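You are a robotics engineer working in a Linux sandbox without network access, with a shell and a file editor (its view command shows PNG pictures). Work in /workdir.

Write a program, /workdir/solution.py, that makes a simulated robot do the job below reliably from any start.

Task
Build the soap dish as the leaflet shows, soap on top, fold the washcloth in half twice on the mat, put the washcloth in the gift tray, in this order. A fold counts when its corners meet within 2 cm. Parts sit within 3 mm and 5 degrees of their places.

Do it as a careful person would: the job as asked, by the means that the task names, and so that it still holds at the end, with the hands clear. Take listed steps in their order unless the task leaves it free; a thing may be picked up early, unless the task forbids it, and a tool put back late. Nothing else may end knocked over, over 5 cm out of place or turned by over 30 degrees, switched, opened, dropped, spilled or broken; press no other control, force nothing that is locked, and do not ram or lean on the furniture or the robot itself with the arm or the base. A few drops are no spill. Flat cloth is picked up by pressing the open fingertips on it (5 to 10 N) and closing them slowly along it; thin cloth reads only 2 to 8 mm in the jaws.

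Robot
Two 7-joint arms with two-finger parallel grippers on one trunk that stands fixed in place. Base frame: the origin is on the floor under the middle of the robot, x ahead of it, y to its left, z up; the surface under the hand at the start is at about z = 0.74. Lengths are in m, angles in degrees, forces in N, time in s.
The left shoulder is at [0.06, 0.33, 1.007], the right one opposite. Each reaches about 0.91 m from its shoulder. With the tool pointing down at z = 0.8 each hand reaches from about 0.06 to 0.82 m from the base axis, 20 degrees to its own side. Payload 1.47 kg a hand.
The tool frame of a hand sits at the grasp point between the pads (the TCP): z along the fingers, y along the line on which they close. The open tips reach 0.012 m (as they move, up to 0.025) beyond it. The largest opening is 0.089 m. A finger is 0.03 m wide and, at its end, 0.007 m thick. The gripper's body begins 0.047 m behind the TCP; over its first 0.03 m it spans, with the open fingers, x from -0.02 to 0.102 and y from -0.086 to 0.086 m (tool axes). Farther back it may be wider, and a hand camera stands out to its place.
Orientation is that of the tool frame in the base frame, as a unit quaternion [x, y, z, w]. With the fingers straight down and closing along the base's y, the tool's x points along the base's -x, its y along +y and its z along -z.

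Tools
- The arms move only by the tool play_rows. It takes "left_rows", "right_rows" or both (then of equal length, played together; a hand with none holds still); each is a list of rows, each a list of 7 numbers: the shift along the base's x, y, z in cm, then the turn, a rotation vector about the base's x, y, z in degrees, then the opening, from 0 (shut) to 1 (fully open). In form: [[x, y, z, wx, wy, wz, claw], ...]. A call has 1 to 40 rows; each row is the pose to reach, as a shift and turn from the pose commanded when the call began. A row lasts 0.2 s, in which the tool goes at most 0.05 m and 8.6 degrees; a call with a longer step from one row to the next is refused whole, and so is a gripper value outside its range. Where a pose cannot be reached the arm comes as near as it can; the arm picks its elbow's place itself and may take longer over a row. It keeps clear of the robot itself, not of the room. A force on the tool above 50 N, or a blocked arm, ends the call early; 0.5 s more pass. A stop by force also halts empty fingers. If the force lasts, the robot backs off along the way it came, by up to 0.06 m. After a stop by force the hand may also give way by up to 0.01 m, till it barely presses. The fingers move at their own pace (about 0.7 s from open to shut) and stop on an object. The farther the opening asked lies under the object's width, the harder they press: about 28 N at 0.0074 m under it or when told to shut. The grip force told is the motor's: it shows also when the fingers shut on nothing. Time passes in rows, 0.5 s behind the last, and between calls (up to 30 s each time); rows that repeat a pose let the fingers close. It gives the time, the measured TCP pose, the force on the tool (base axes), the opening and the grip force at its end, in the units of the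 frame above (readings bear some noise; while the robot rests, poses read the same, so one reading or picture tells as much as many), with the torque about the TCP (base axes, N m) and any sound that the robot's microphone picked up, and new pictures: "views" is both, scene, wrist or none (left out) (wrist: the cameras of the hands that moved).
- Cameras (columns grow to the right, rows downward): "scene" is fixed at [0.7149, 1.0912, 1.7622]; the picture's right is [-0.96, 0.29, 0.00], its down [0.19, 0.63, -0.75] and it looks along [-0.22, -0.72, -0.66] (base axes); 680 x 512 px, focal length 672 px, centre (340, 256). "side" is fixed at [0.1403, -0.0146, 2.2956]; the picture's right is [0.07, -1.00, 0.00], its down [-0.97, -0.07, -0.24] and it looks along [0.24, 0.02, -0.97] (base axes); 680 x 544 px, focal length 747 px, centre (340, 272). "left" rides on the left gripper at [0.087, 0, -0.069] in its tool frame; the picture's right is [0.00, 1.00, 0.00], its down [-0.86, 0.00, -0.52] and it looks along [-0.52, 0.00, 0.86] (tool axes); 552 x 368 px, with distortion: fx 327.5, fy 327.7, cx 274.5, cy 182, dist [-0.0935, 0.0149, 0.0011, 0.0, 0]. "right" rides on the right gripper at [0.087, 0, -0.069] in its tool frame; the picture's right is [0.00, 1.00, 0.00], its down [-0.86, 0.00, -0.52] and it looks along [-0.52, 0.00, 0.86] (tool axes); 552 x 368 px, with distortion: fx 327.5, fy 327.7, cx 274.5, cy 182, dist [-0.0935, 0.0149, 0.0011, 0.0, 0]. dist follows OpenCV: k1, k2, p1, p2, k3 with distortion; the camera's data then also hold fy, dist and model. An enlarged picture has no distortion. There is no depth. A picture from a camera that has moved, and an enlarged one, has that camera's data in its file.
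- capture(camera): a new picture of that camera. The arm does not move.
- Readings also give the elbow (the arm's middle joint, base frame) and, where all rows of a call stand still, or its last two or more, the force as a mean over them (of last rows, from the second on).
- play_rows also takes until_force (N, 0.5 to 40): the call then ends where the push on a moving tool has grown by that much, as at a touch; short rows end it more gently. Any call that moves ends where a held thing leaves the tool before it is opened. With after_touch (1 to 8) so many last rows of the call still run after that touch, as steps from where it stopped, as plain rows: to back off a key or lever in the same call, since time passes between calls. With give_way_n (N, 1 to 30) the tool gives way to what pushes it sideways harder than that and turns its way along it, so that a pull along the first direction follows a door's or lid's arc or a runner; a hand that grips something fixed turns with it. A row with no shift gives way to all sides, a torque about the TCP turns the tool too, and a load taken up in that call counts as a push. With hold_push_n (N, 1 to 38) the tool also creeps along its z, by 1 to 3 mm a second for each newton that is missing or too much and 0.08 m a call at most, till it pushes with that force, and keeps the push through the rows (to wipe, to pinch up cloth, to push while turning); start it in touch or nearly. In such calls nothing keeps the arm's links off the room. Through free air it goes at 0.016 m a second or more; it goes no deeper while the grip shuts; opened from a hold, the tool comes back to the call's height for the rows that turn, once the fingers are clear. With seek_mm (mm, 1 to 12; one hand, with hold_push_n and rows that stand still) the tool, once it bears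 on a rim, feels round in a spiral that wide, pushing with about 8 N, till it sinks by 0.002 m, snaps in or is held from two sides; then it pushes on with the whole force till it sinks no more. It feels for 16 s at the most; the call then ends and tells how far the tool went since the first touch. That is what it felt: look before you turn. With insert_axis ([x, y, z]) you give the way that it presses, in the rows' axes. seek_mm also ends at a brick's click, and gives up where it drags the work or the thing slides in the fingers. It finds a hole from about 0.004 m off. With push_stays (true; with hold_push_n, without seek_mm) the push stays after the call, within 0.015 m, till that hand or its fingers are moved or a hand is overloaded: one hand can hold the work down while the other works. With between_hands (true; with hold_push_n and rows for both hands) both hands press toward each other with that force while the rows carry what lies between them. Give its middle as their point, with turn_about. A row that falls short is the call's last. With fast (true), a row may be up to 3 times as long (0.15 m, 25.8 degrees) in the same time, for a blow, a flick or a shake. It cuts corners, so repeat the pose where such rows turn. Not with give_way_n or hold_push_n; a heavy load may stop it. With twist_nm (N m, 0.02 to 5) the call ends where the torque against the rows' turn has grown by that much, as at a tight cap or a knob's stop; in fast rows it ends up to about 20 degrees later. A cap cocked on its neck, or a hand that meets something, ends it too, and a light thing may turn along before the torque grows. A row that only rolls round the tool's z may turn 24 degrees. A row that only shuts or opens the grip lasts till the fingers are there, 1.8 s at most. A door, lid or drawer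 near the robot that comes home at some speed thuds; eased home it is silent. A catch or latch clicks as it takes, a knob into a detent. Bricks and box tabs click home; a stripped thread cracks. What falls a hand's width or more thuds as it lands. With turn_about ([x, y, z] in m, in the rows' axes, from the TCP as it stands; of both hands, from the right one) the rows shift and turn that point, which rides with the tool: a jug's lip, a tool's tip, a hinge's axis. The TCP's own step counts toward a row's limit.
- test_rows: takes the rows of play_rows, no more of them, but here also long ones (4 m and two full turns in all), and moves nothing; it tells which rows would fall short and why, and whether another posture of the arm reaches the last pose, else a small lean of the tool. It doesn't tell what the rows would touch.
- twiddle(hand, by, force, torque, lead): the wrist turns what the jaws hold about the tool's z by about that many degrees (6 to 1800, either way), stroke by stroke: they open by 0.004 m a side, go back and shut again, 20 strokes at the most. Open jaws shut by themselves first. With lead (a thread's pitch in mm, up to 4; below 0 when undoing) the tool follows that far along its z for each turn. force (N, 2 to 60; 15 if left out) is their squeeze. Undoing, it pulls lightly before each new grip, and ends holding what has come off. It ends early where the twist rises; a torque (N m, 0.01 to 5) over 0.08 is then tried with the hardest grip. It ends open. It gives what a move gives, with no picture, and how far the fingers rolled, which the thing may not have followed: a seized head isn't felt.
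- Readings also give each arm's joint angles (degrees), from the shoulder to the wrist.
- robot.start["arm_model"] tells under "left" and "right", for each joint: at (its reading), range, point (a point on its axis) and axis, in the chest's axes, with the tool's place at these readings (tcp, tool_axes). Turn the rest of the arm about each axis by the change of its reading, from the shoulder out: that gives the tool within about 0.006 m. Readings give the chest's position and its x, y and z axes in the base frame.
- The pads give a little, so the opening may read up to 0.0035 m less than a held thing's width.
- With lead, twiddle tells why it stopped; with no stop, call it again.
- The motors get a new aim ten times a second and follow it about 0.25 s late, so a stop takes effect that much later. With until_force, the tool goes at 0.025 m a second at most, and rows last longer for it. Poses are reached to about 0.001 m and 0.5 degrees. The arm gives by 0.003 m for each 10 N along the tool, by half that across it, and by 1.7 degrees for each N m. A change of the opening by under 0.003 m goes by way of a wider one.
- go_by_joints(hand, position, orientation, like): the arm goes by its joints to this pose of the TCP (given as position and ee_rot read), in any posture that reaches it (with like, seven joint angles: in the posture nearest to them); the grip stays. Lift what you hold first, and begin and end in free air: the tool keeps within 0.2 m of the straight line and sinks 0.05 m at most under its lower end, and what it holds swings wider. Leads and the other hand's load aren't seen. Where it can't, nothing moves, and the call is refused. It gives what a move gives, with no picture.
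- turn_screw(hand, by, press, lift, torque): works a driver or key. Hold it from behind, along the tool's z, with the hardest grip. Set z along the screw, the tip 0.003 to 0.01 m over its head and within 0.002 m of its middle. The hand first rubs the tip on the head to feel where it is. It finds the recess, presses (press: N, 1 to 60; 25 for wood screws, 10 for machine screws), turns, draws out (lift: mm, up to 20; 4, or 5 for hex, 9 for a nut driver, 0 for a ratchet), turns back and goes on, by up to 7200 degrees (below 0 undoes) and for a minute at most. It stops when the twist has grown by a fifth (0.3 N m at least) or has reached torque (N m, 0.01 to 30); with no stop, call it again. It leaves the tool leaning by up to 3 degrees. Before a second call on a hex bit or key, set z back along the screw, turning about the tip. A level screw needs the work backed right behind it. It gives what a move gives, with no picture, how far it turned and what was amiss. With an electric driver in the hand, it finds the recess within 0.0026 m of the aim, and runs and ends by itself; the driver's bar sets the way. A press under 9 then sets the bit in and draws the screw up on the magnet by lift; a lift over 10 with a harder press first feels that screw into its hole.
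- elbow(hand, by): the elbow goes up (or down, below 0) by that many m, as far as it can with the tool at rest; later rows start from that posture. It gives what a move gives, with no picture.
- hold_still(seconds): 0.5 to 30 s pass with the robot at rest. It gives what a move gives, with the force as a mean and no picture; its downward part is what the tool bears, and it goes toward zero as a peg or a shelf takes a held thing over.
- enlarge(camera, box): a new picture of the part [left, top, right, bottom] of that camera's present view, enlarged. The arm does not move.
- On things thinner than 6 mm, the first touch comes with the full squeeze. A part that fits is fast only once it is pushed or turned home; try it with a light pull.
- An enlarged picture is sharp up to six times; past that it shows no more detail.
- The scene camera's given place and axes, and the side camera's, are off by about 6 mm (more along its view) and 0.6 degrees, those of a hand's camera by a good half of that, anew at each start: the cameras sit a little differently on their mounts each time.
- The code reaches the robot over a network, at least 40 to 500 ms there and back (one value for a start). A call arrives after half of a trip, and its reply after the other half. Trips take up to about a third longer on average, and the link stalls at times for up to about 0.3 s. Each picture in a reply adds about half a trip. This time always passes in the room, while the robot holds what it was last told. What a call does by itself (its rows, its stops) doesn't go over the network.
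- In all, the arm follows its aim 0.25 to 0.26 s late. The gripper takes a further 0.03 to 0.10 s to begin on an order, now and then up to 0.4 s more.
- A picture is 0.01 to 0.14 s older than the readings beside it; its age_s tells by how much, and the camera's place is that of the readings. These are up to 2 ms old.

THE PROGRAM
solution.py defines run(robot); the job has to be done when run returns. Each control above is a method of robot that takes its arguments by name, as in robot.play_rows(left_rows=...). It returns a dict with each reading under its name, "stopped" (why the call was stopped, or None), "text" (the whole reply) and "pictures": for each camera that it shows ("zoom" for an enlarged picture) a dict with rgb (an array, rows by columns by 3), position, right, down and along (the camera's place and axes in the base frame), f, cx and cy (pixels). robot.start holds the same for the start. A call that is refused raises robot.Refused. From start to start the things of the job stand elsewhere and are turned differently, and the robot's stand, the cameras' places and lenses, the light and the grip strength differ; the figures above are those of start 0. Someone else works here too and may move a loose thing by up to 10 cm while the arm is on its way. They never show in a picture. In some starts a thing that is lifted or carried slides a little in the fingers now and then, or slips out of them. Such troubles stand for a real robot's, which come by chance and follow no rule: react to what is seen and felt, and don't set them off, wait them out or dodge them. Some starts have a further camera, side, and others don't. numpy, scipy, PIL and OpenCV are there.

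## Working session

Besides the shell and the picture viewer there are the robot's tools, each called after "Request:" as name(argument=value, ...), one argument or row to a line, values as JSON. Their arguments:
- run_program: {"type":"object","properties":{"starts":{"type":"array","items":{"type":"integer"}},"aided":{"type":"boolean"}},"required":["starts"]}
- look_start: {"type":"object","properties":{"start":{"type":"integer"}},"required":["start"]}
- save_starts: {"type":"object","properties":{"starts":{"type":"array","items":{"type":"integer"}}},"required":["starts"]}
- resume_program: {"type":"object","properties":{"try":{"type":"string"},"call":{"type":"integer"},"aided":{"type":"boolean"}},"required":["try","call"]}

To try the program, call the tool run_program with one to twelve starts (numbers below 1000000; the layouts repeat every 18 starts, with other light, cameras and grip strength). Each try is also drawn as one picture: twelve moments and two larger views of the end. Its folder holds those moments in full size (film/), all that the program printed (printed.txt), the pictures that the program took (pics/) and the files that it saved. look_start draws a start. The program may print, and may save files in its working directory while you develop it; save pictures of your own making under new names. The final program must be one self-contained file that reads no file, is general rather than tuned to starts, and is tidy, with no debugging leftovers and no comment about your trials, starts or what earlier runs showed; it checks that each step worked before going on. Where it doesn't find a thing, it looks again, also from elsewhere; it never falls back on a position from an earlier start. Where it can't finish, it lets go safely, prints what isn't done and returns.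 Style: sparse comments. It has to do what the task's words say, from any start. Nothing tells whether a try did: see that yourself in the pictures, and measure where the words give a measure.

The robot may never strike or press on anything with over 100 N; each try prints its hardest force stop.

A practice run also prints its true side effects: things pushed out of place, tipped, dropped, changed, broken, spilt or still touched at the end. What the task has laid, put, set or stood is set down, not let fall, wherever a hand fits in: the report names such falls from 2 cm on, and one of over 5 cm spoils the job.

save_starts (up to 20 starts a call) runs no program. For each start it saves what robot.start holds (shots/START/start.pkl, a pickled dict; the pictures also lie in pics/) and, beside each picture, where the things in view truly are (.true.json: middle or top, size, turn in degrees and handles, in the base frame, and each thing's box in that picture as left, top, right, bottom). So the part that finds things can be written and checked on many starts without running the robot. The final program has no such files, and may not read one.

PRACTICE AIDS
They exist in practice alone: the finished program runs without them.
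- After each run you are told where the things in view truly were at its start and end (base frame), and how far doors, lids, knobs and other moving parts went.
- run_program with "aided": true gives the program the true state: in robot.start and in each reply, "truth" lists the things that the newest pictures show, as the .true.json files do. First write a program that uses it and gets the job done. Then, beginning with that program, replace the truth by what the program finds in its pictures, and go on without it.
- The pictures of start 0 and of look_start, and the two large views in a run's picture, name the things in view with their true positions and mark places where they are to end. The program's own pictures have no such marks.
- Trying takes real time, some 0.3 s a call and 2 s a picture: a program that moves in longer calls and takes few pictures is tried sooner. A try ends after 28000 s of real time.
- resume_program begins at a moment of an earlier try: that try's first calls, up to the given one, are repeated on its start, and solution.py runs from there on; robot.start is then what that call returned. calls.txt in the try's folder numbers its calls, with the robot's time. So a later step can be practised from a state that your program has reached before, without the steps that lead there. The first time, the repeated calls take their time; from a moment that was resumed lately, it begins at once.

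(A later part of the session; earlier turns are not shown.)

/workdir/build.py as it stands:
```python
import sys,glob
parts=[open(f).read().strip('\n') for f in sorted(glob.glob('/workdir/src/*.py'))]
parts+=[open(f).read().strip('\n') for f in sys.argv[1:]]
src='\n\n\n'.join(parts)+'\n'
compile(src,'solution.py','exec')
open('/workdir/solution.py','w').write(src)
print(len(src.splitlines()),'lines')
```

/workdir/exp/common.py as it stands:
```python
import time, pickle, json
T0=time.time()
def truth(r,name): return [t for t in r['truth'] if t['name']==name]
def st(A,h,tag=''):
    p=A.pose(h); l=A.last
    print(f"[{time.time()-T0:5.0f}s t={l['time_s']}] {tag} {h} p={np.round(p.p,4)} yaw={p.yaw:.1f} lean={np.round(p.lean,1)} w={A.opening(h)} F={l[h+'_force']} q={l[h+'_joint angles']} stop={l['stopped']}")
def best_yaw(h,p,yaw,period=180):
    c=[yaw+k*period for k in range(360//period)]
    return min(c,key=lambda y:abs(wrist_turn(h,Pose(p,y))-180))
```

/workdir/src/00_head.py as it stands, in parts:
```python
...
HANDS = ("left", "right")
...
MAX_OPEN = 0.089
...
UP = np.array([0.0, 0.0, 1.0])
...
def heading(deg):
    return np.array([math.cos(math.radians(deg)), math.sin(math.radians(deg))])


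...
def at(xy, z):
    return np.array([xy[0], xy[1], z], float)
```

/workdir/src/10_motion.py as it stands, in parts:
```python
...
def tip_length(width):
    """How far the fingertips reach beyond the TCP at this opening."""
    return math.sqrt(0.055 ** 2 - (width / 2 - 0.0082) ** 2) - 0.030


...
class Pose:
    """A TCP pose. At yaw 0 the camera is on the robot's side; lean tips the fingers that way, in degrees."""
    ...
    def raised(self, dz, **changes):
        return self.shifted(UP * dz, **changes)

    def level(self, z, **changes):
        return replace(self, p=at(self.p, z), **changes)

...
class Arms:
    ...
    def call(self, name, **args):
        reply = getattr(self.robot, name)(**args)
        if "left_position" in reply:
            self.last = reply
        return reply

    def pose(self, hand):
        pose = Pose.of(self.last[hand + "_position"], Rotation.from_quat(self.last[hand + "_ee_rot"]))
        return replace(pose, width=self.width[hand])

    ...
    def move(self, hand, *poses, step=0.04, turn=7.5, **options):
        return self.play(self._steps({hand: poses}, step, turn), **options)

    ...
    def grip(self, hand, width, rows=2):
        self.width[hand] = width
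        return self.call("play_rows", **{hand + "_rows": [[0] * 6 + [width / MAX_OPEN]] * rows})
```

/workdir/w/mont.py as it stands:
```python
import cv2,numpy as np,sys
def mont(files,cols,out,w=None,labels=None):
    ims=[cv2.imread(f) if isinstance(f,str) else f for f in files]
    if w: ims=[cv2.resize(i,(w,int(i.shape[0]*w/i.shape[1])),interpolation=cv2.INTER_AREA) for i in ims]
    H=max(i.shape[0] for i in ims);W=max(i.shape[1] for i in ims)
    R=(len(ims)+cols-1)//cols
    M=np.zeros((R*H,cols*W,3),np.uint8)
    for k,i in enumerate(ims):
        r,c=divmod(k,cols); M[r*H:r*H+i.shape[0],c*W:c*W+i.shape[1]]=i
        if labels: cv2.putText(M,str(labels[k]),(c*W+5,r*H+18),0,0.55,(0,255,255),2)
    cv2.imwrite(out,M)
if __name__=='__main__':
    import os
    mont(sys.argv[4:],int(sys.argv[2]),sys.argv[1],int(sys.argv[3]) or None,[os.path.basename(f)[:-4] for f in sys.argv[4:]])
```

View /workdir/w/a.png

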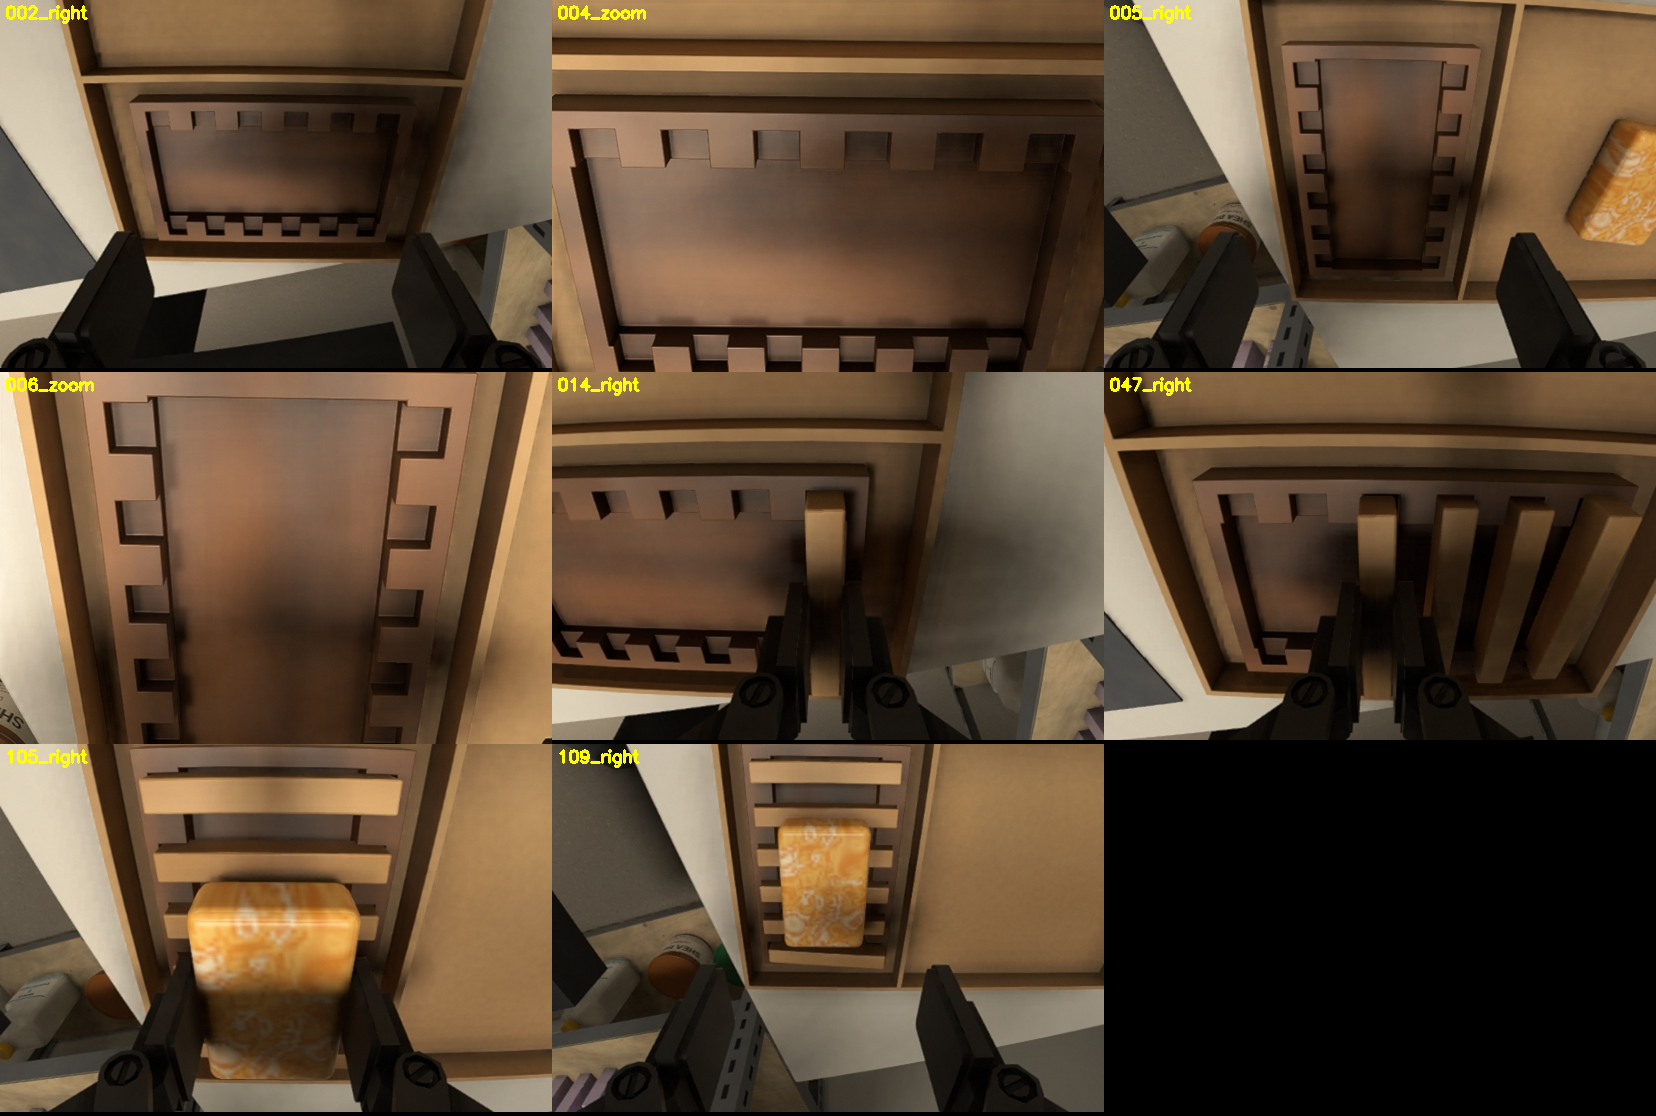

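```bash
cd /workdir; tail -3 runs/003_start0/calls.txt; cat >> exp/common.py <<'E'
def cl(r,tag=''):
    t=truth(r,'washcloth')
    if not t: print(tag,'cloth not in view'); return
    t=t[0]; c=np.array(t['own_corners'])
    print(tag,'cloth',t['own_corners'],'open',t['lies_open'],'top',t['top_z'],'d01 d23 d02 d13 d03 d12',[round(float(np.linalg.norm(c[i]-c[j])),3) for i,j in((0,1),(2,3),(0,2),(1,3),(0,3),(1,2))])
    return c
def zoom_at(A,cam,p,half):
    c=A.cams[cam]; d=np.asarray(p)-c['position']; z=d@c['along']
    u=c['cx']+c['f']*(d@c['right'])/z; v=c['cy']+c['f']*(d@c['down'])/z; h=c['f']*half/z
    H,W=c['shape']
    return A.robot.enlarge(camera=cam,box=[int(max(0,u-h*1.25)),int(max(0,v-h)),int(min(W,u+h*1.25)),int(min(H,v+h))])
def fixed_cams(A,start):
    d=pickle.load(open(f'/workdir/shots/{start%18}/start.pkl','rb'))
    A.cams={k:dict(v,shape=v['rgb'].shape[:2]) for k,v in d['pictures'].items()}
E
cat > exp/e2.py <<'E'
def run(robot):
    A=Arms(robot); s=robot.start
    import os; print(os.getcwd(), os.listdir('.'), os.path.exists('/workdir/shots'))
    A.cams={k:dict(v,shape=v['rgb'].shape[:2]) for k,v in {**s['pictures'],**robot.capture(camera='side')['pictures']}.items()}
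    # tracking
    p0=A.pose('right').p; tot=np.zeros(3)
    def raw(d,n,hold=0,**k):
        nonlocal tot
        A.call('play_rows',right_rows=[[*(np.array(d)*100*(i+1)/n),0,0,0,1] for i in range(n)]+[[*(np.array(d)*100),0,0,0,1]]*hold,**k); tot=tot+d
        print('raw',d,n,hold,k,np.round((A.pose('right').p-p0-tot)*1000,1),A.last['time_s'])
    raw([0,0,0],3);raw([.1,.1,0],4);raw([0,0,0],3);raw([0,0,0],5);raw([-.1,-.1,0],4,2);raw([0,0,0],3)
    raw([0,0,-.04],2);raw([0,0,0],3);raw([.001,0,0],1);raw([.001,0,0],1);raw([-.001,0,0],1);raw([-.001,0,0],1);raw([0,.001,0],1);raw([0,.001,0],1);raw([0,-.001,0],1);raw([0,-.001,0],1)
    raw([.1,.2,.1],2,fast=True);raw([0,0,0],3);raw([-.1,-.2,0],2,1,fast=True);raw([0,0,0],3)
    c=cl(s)
    P=Pose(at(c[2][:2]+np.array([0.018,0.002]),0.775),180,width=0.045)
    A.move('left',P.level(0.86),views='wrist'); st(A,'left')
    A.move('left',P,views='wrist'); st(A,'left')
    r=A.move('left',P.raised(-0.02),step=0.003,until_force=5,views='wrist'); st(A,'left')
    r=A.call('play_rows',left_rows=[[0]*6+[0.045/0.089*(1-(i+1)/10)] for i in range(10)]+[[0]*7]*2,hold_push_n=7,views='wrist'); st(A,'left'); print(r['text'])
    A.width['left']=0
    r=A.move('left',A.pose('left').raised(0.06),step=0.015,views='wrist'); st(A,'left'); cl(r)
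    zoom_at(A,'scene',A.pose('left').p,0.12)
    r=A.move('left',Pose(np.array([.56,.25,1.2]),180),views='both'); st(A,'left'); cl(r)
    zoom_at(A,'scene',A.pose('left').p-UP*.2,0.28)
    r=A.move('left',Pose(np.array([.56,.15,1.13]),180),Pose(np.array([.56,-.05,0.9]),180),Pose(np.array([.56,-.18,0.78]),180),views='both'); st(A,'left'); cl(r)
    A.grip('left',0.04)
    r=A.move('left',Pose(np.array([.56,-.18,0.85]),180),Pose(np.array([.45,.1,1.05]),0),views='both'); st(A,'left'); cl(r)
E
python3 build.py exp/common.py exp/e2.py
```

```text
87 160.2 s play_rows
88 161.2 s play_rows
89 162.2 s play_rows
251 lines
```

Request:
resume_program(
  try="runs/003_start0",
  call=89,
  aided=true,
)

```text
start 0: the program ran to its end; ended at 217 s after 32 calls; force stops 0; side effects: none; picture: runs/004_start0/film.png
truly, at the start (base frame, m): slat middle [0.403, 0.363, 0.748], turned 105.0 degrees; slat middle [0.499, 0.493, 0.748], turned -110.0 degrees; slat middle [0.47, 0.079, 0.75], turned -99.0 degrees; slat middle [0.611, -0.007, 0.75], turned 156.0 degrees; slat middle [0.536, -0.074, 0.75], turned 140.0 degrees; slat middle [0.431, 0.251, 0.748], turned -61.0 degrees; orange soap middle [0.611, -0.426, 0.757], turned 67.0 degrees; washcloth middle [0.668, 0.293, 0.759], its own corners [[0.671, 0.287, 0.743], [0.7, 0.17, 0.743], [0.569, 0.339, 0.743], [0.737, 0.418, 0.744]], 34% lying open; mat top [0.562, -0.04, 0.742], turned 90.0 degrees; gift tray inside top [0.611, -0.426, 0.744], turned -105.0 degrees; soap dish middle [0.452, -0.382, 0.752], turned 75.0 degrees; gift tray middle [0.549, -0.409, 0.752], turned 75.0 degrees
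truly, at the end (base frame, m): slat middle [0.463, -0.344, 0.761], turned -105.0 degrees; slat middle [0.469, -0.319, 0.761], turned 75.0 degrees; slat middle [0.449, -0.394, 0.761], turned -106.0 degrees; slat middle [0.442, -0.42, 0.761], turned 75.0 degrees; slat middle [0.437, -0.445, 0.765], turned 74.0 degrees; slat middle [0.456, -0.369, 0.761], turned -105.0 degrees; orange soap middle [0.452, -0.382, 0.783], turned 75.0 degrees; washcloth middle [0.611, -0.004, 0.756], its own corners [[0.604, 0.147, 0.744], [0.584, 0.037, 0.75], [0.563, -0.205, 0.756], [0.53, 0.018, 0.745]], 43% lying open; mat top [0.562, -0.04, 0.742], turned 90.0 degrees; gift tray inside top [0.611, -0.426, 0.744], turned -105.0 degrees; soap dish middle [0.452, -0.382, 0.752], turned 75.0 degrees; gift tray middle [0.549, -0.409, 0.752], turned 75.0 degrees
ged by as much as was asked; the commanded pose now lies on the row's line, as far along as the tool got
[  323s t=200.6]  left p=[0.5886 0.3423 0.7677] yaw=-179.7 lean=[0.2 0.3] w=0.0059 F=[1.2, 1.1, 6.9] q=[0.0, 28.0, -1.3, 115.1, 0.5, 36.7, -1.3] stop=None
time_s: 200.6
left_position: [0.5886, 0.3423, 0.7677]
left_ee_rot: [1.0, 0.003, 0.002, -0.003]
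left_force: [1.2, 1.1, 6.9]
left_mean force: [0.0, 1.27, 6.9]
left_ft_torque: [0.13, -0.07, -0.02]
left_grip_width: 0.0059
left_gripper_force: 9.4
left_joint angles: [0.0, 28.0, -1.3, 115.1, 0.5, 36.7, -1.3]
left_elbow: [0.2418, 0.3319, 1.2391]
right_position: [0.451, -0.3811, 0.9608]
right_ee_rot: [0.792, 0.611, 0.0, 0.0]
right_force: [0.2, -0.9, -0.3]
right_mean force: [0.0, 0.01, 0.05]
right_ft_torque: [0.01, -0.01, -0.01]
right_grip_width: 0.0889
right_gripper_force: 0.0
right_joint angles: [71.6, -42.3, -65.4, 129.8, -39.3, 75.0, -50.0]
right_elbow: [0.0464, -0.5166, 1.2358]
left joints allow a turn about the tool's z of: [210.0, -210.0]
chest position: [-0.0002, -0.0002, 1.0071]
chest axes: [[1.0, 0.0, 0.0001], [0.0, 1.0, 0.0001], [-0.0001, -0.0001, 1.0]]
[  336s t=202.3]  left p=[0.5873 0.3416 0.8238] yaw=-179.8 lean=[ 0.  -0.1] w=0.0044 F=[-0.2, 0.0, -0.1] q=[-0.3, 21.5, -1.1, 114.0, 0.8, 44.5, -1.6] stop=None
 cloth [[0.671, 0.287, 0.743], [0.695, 0.166, 0.743], [0.574, 0.341, 0.813], [0.738, 0.418, 0.744]] open 0.32 top 0.822 d01 d23 d02 d13 d03 d12 [0.123, 0.194, 0.131, 0.256, 0.147, 0.224]
[  352s t=205.1]  left p=[0.5589 0.2487 1.1988] yaw=-179.8 lean=[-0.2 -0.1] w=0.0044 F=[-0.1, -0.2, -1.6] q=[6.7, 13.8, 3.3, 60.5, -0.6, 105.8, 9.9] stop=None
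 cloth [[0.597, 0.238, 0.796], [0.572, 0.26, 0.937], [0.545, 0.248, 1.189], [0.533, 0.2, 0.918]] open 0.13 top 1.189 d01 d23 d02 d13 d03 d12 [0.145, 0.275, 0.397, 0.074, 0.143, 0.254]
[  377s t=209.4]  left p=[ 0.562  -0.1796  0.7804] yaw=179.8 lean=[0.2 0.1] w=0.0044 F=[0.4, 0.2, -0.5] q=[41.7, 67.7, 9.6, 42.4, -9.7, 70.4, 48.5] stop=None
 cloth [[0.604, 0.147, 0.744], [0.584, 0.037, 0.75], [0.548, -0.18, 0.77], [0.53, 0.018, 0.745]] open 0.42 top 0.78 d01 d23 d02 d13 d03 d12 [0.112, 0.2, 0.333, 0.057, 0.149, 0.221]
[  392s t=216.6]  left p=[0.4491 0.1012 1.049 ] yaw=-0.1 lean=[-0.2 -0.1] w=0.0394 F=[0.8, 0.2, -0.2] q=[-1.2, -6.3, 29.9, 109.4, 3.4, 76.2, -152.4] stop=None
 cloth [[0.604, 0.147, 0.744], [0.584, 0.037, 0.75], [0.563, -0.205, 0.756], [0.53, 0.018, 0.745]] open 0.43 top 0.78 d01 d23 d02 d13 d03 d12 [0.112, 0.226, 0.355, 0.057, 0.149, 0.243]
```

```bash
cd /workdir; head -28 runs/004_start0/printed.txt | cut -c1-190; cd runs/004_start0/pics; ls *.png | tr '\n' ' ';  python3 /workdir/w/mont.py /workdir/w/a.png 4 480 $(ls *_left.png *_zoom.png  | grep -v ^000 | sort) $(ls *_scene.png | tail -2)
```

```text
/workdir/runs/004_start0 ['.link', 'solution.py', 'printed.txt', 'pics'] True
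raw [0, 0, 0] 3 0 {} [-0.2  0.1 -0.5] 163.7
raw [0.1, 0.1, 0] 4 0 {} [-0.7  1.1  1.5] 165.9
raw [0, 0, 0] 3 0 {} [-0.6  2.2  1.2] 167.8
raw [0, 0, 0] 5 0 {} [-0.7  2.2  1.2] 169.3
raw [-0.1, -0.1, 0] 4 2 {} [-1.1 -0.1 -0.8] 171.1
raw [0, 0, 0] 3 0 {} [-1.1  0.  -0.8] 172.3
raw [0, 0, -0.04] 2 0 {} [-2.1 -0.1  0.7] 173.2
raw [0, 0, 0] 3 0 {} [-1.8  0.1  0.5] 174.4
raw [0.001, 0, 0] 1 0 {} [-1.6 -0.1  0.6] 175.1
raw [0.001, 0, 0] 1 0 {} [-1.2  0.4 -0.6] 175.9
raw [-0.001, 0, 0] 1 0 {} [-1.5 -0.2 -0.3] 176.7
raw [-0.001, 0, 0] 1 0 {} [-1.5  0.1 -0.3] 177.4
raw [0, 0.001, 0] 1 0 {} [-1.2  0.1 -0.4] 178.2
raw [0, 0.001, 0] 1 0 {} [-0.8  0.3 -0.5] 178.9
raw [0, -0.001, 0] 1 0 {} [-1.1  0.2 -0.2] 179.7
raw [0, -0.001, 0] 1 0 {} [-1.7  0.  -0.5] 180.5
raw [0.1, 0.2, 0.1] 2 0 {'fast': True} [-1.6  3.  -1.3] 181.8
raw [0, 0, 0] 3 0 {} [-1.   1.4 -1.3] 182.9
raw [-0.1, -0.2, 0] 2 1 {'fast': True} [-1.7  0.5  0.3] 184.3
raw [0, 0, 0] 3 0 {} [-1.9  0.4  0.2] 185.4
 cloth [[0.671, 0.287, 0.743], [0.7, 0.17, 0.743], [0.569, 0.339, 0.743], [0.737, 0.418, 0.744]] open 0.34 top 0.791 d01 d23 d02 d13 d03 d12 [0.121, 0.186, 0.114, 0.251, 0.147, 0.214]
[  278s t=187.8]  left p=[0.5875 0.341  0.8595] yaw=180.0 lean=[-0.2 -0.1] w=0.0447 F=[0.0, 0.2, -0.6] q=[-0.1, 18.2, -1.2, 112.2, 0.6, 49.8, -1.6] stop=None
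[  281s t=189.0]  left p=[0.5872 0.3419 0.7751] yaw=179.8 lean=[0.2 0.2] w=0.0452 F=[0.5, -0.1, 0.8] q=[-0.2, 26.9, -1.1, 115.3, 0.5, 37.6, -1.8] stop=None
[  288s t=190.8]  left p=[0.5879 0.3415 0.767 ] yaw=-179.5 lean=[ 0.5 -0.1] w=0.0452 F=[-0.3, -0.3, 2.0] q=[-0.3, 27.9, -1.0, 115.4, 1.0, 36.2, -1.6] stop=stopped in row 6 (left hand): the f
[  323s t=200.6]  left p=[0.5886 0.3423 0.7677] yaw=-179.7 lean=[0.2 0.3] w=0.0059 F=[1.2, 1.1, 6.9] q=[0.0, 28.0, -1.3, 115.1, 0.5, 36.7, -1.3] stop=None
time_s: 200.6
left_position: [0.5886, 0.3423, 0.7677]
110_right.png 110_scene.png 111_side.png 134_left.png 135_left.png 136_left.png 138_left.png 139_left.png 141_zoom.png 142_left.png 142_scene.png 143_zoom.png 144_left.png 144_scene.png 146_left.png 146_scene.png 
```

View /workdir/w/a.png

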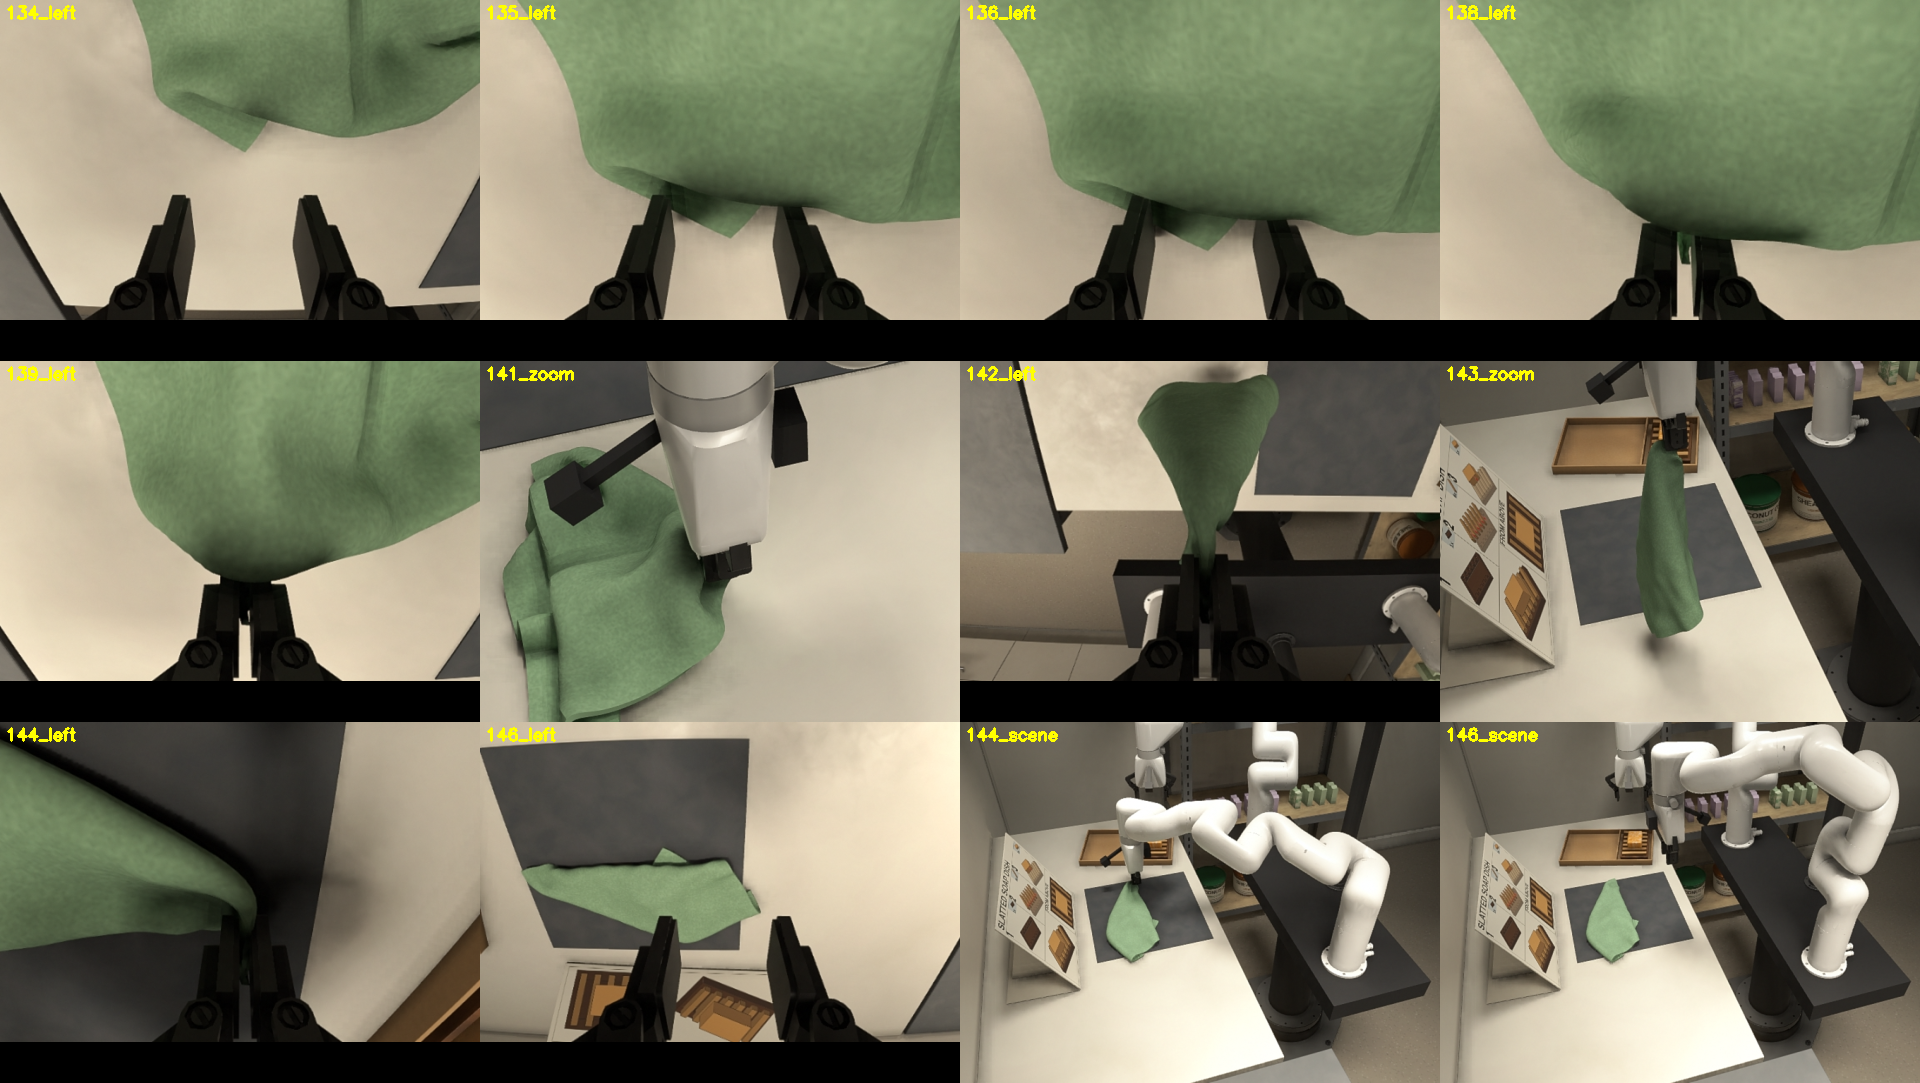

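```bash
cd /workdir; which gcc cc g++ clang
cat > src/20_camera.py <<'E'
# ---------------------------------------------------------------- pictures

CAMERA_AT = np.array([0.087, 0.0, -0.069])
CAMERA_TILT = 31.2


class View:
    """A picture with its camera; mount is the correction (shift, turn) to the camera's stated place."""

    def __init__(self, picture, mount=np.zeros(6), width=None):
        self.rgb = np.ascontiguousarray(picture["rgb"])
        self.stated = np.array(picture["position"], float), Rotation.from_matrix(
            np.array([picture["right"], picture["down"], picture["along"]], float).T).as_matrix()
        self.k = np.array([[picture["f"], 0, picture["cx"]], [0, picture.get("fy", picture["f"]), picture["cy"]], [0, 0, 1]])
        self.dist = np.array(picture.get("dist", np.zeros(5)), float)
        self.remount(mount)
        self.clear = np.ones(self.rgb.shape[:2], np.uint8)
        if width is not None:
            self._mask_fingers(width)

    def remount(self, mount):
        origin, axes = self.stated
        self.origin = origin + axes @ mount[:3]
        self.axes = axes @ Rotation.from_rotvec(mount[3:]).as_matrix()

    def _mask_fingers(self, width):
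        turn = Rotation.from_euler("y", -CAMERA_TILT, degrees=True).apply([[0, 1, 0], [-1, 0, 0], [0, 0, 1]])
        for side in (-1, 1):
            for near, far, thick in ((tip_length(width) + 0.002, -0.005, 0.012), (-0.005, -0.04, 0.035)):
                box = np.array(list(itertools.product((-0.018, 0.018), side * (width / 2 + np.array([-0.003, thick])), (near, far))))
                px = self._pixels((box - CAMERA_AT) @ turn.T)
                cv2.fillConvexPoly(self.clear, cv2.convexHull(px.astype(np.int32)), 0)

    def _pixels(self, q):
        depth = np.maximum(q[..., 2], 1e-3)
        x, y = np.clip(q[..., 0] / depth, -2, 2), np.clip(q[..., 1] / depth, -2, 2)
        k1, k2, p1, p2, k3 = self.dist
        r = x * x + y * y
        s = 1 + r * (k1 + r * (k2 + r * k3))
        u = x * s + 2 * p1 * x * y + p2 * (r + 2 * x * x)
        v = y * s + p1 * (r + 2 * y * y) + 2 * p2 * x * y
        return np.stack([self.k[0, 0] * u + self.k[0, 2], self.k[1, 1] * v + self.k[1, 2]], -1) - 0.5

    def project(self, points):
        return self._pixels((np.asarray(points, float) - self.origin) @ self.axes)

    def on_plane(self, pixels, z):
        flat = cv2.undistortPoints(np.reshape(pixels, (-1, 1, 2)) + 0.5, self.k, self.dist)[:, 0]
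        rays = np.c_[flat, np.ones(len(flat))] @ self.axes.T
        return self.origin + rays * ((z - self.origin[2]) / rays[:, 2:])

    def sample(self, image, pixels):
        px = np.asarray(pixels, np.float32)
        return cv2.remap(image, px[..., 0], px[..., 1], cv2.INTER_LINEAR, borderValue=0)

    def sees(self, points, margin=3):
        u, v = np.moveaxis(np.rint(self.project(points)).astype(int), -1, 0)
        rows, cols = self.clear.shape
        inside = (u >= margin) & (u < cols - margin) & (v >= margin) & (v < rows - margin)
        return inside & (self.clear[np.clip(v, 0, rows - 1), np.clip(u, 0, cols - 1)] > 0)


class Plan:
    """A view drawn on a level plane; columns run along x, rows along y."""

    def __init__(self, view, centre, half, z, cell=0.001):
        self.view, self.cell, self.z = view, cell, z
        half = np.broadcast_to(half, 2)
        self.corner = np.asarray(centre)[:2] - half
        x, y = np.meshgrid(*(self.corner[i] + cell * np.arange(int(2 * half[i] / cell)) for i in range(2)))
        self.points = np.stack([x, y, np.full_like(x, z)], -1)
        self.pixels = view.project(self.points)
        self.seen = view.sees(self.points)
        self.rgb = view.sample(view.rgb, self.pixels)

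    def xy(self, cells):
        return self.corner + np.asarray(cells, float) * self.cell

    def cells(self, xy):
        return (np.asarray(xy)[..., :2] - self.corner) / self.cell
E
cat > w/lib.py <<'E'
import glob,json,pickle,sys,os
for f in sorted(glob.glob('/workdir/src/*.py')): exec(compile(open(f).read(),f,'exec'))
sys.path.insert(0,'/workdir/w')
from mont import mont
def load(png):
    d=json.load(open(png[:-4]+'.json')); d['rgb']=cv2.imread(png)[...,::-1].copy(); return d
def things(s):
    th={}
    for f in sorted(glob.glob(f'/workdir/shots/{s}/pics/*.true.json')):
        for t in json.load(open(f))['things']:
            t=dict(t); t.pop('box',None); th[json.dumps(t)]=t
    out={}
    for t in th.values(): out.setdefault(t['name'],[]).append(t)
    return out
def start(s): return pickle.load(open(f'/workdir/shots/{s}/start.pkl','rb'))
def bgr(a): return np.ascontiguousarray(a[...,::-1])
E
cat > w/t1.py <<'E'
from lib import *
ims=[]
for s in range(18):
    d=start(s); th=things(s)
    out=[]
    vs=[View(d['pictures'][h],width=MAX_OPEN) for h in HANDS]
    for v in vs:
        o=bgr(v.rgb).copy(); c,_=cv2.findContours(1-v.clear,cv2.RETR_LIST,cv2.CHAIN_APPROX_NONE); cv2.drawContours(o,c,-1,(0,0,255),1); ims.append(o)
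mont(ims[::2][:9]+ims[1::2][9:]+ims[1:4:2],5,'/workdir/w/a.png',400)
E
cd w; python3 t1.py
```

```text
which: no gcc in (/usr/local/sbin:/usr/local/bin:/usr/sbin:/usr/bin:/sbin:/bin)
which: no cc in (/usr/local/sbin:/usr/local/bin:/usr/sbin:/usr/bin:/sbin:/bin)
which: no g++ in (/usr/local/sbin:/usr/local/bin:/usr/sbin:/usr/bin:/sbin:/bin)
which: no clang in (/usr/local/sbin:/usr/local/bin:/usr/sbin:/usr/bin:/sbin:/bin)
```

View /workdir/w/a.png

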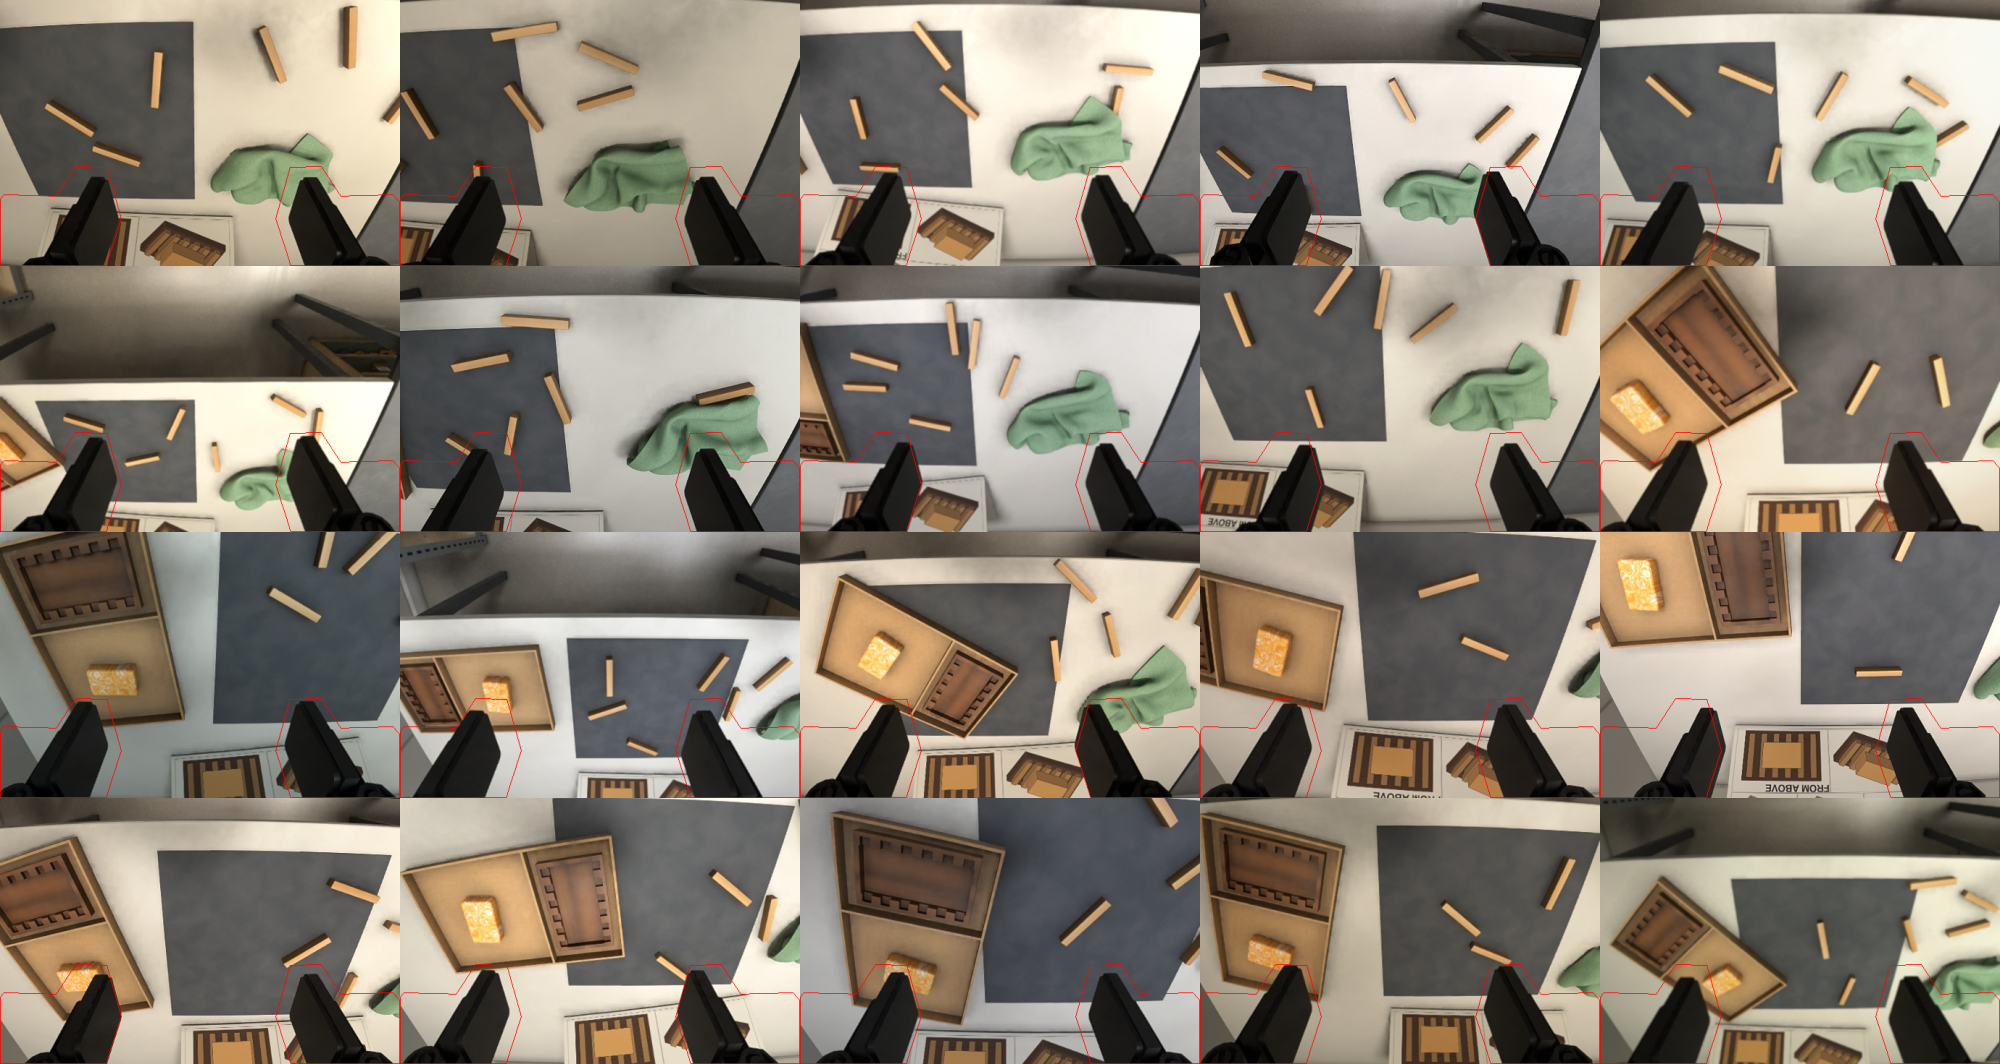

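```bash
cd /workdir/w; cat > t2.py <<'E'
from lib import *
np.set_printoptions(precision=2,suppress=True,linewidth=200)
acc={}
for s in range(18):
    d=start(s); th=things(s)
    for h in HANDS:
        v=View(d['pictures'][h],width=MAX_OPEN); im=cv2.GaussianBlur(v.rgb,(3,3),0).astype(np.float32)+2
        def col(pts):
            pts=np.array(pts,float); ok=v.sees(pts)
            if ok.sum()==0: return None
            return v.sample(im,v.project(pts[ok])[None])[0]
        m=np.array(th['mat'][0]['top'])
        g=np.array([[x,y,0] for x in np.linspace(-.15,.15,9) for y in np.linspace(-.15,.15,9)])
        mc=np.median(col(m+g),0)
        lg=np.log(im); a=lg[...,0]-lg[...,1]; b=lg[...,1]-lg[...,2]
        sel=(v.clear>0)&(np.abs(a)<0.2)&(np.abs(b)<0.25); V=im[...,1]; sel&=V>np.percentile(V[sel],70)
        sel&=V<np.percentile(V[sel],70)
        w=np.median(im[sel],0)
        def add(n,c):
            if c is None: return
            for q in np.atleast_2d(c):
                l=np.log(q/w); acc.setdefault(n,[]).append([l[0]-l[1],l[1]-l[2],l[1]])
        add('mat',mc); acc.setdefault('white',[]).append([np.log(w[0]/w[1]),np.log(w[1]/w[2]),w[1]])
        for t in th['slat']:
            c=np.array(t['centre'])+UP*.008; cc=col([c+at(heading(t['yaw']+90)*u,0)+at(heading(t['yaw'])*k,0) for u in(-.02,0,.02) for k in (-.006,-.003,0,.003,.006)])
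            if cc is not None and len(cc)==15: add('slat',cc[np.argsort(cc[:,0]-cc[:,2])[-3]])
        add('cloth',col(np.array(th['washcloth'][0]['centre'])+g*.2))
        t=th['orange soap'][0]; add('soap',col(np.array(t['centre'])+UP*.013+g*.1))
        t=th['gift tray inside'][0]; add('tray',col([np.array(t['top'])+at(heading(k)*.07,0) for k in range(0,360,30)]))
        if 'soap dish' in th: add('dish',col(np.array(th['soap dish'][0]['centre'])+g*.2))
for n,v in acc.items():
    v=np.array(v); print(n,len(v),*[np.percentile(v[:,i],[1,10,50,90,99]) for i in range(3)])
E
python3 t2.py
```

```text
mat 36 [-0.06 -0.05 -0.04 -0.03 -0.02] [-0.09 -0.09 -0.08 -0.06  0.01] [-1.08 -1.05 -0.85 -0.74 -0.64]
white 36 [-0.04  0.01  0.04  0.07  0.09] [0.01 0.03 0.07 0.12 0.14] [151.1  182.5  210.   235.   245.95]
slat 146 [0.06 0.16 0.2  0.22 0.24] [0.21 0.24 0.3  0.34 0.38] [-0.42 -0.34 -0.18 -0.03  0.09]
cloth 1430 [-0.32 -0.27 -0.24 -0.22 -0.2 ] [0.15 0.17 0.19 0.22 0.26] [-0.95 -0.66 -0.38 -0.24 -0.16]
soap 1159 [0.   0.07 0.21 0.28 0.33] [0.21 0.3  0.47 0.61 0.72] [-0.28 -0.15 -0.07  0.03  0.11]
tray 196 [0.18 0.19 0.19 0.21 0.23] [0.26 0.27 0.29 0.3  0.34] [-0.44 -0.39 -0.29 -0.2  -0.13]
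dish 1112 [0.23 0.26 0.31 0.35 0.46] [0.12 0.17 0.24 0.3  0.43] [-1.74 -1.06 -0.88 -0.7  -0.55]
```

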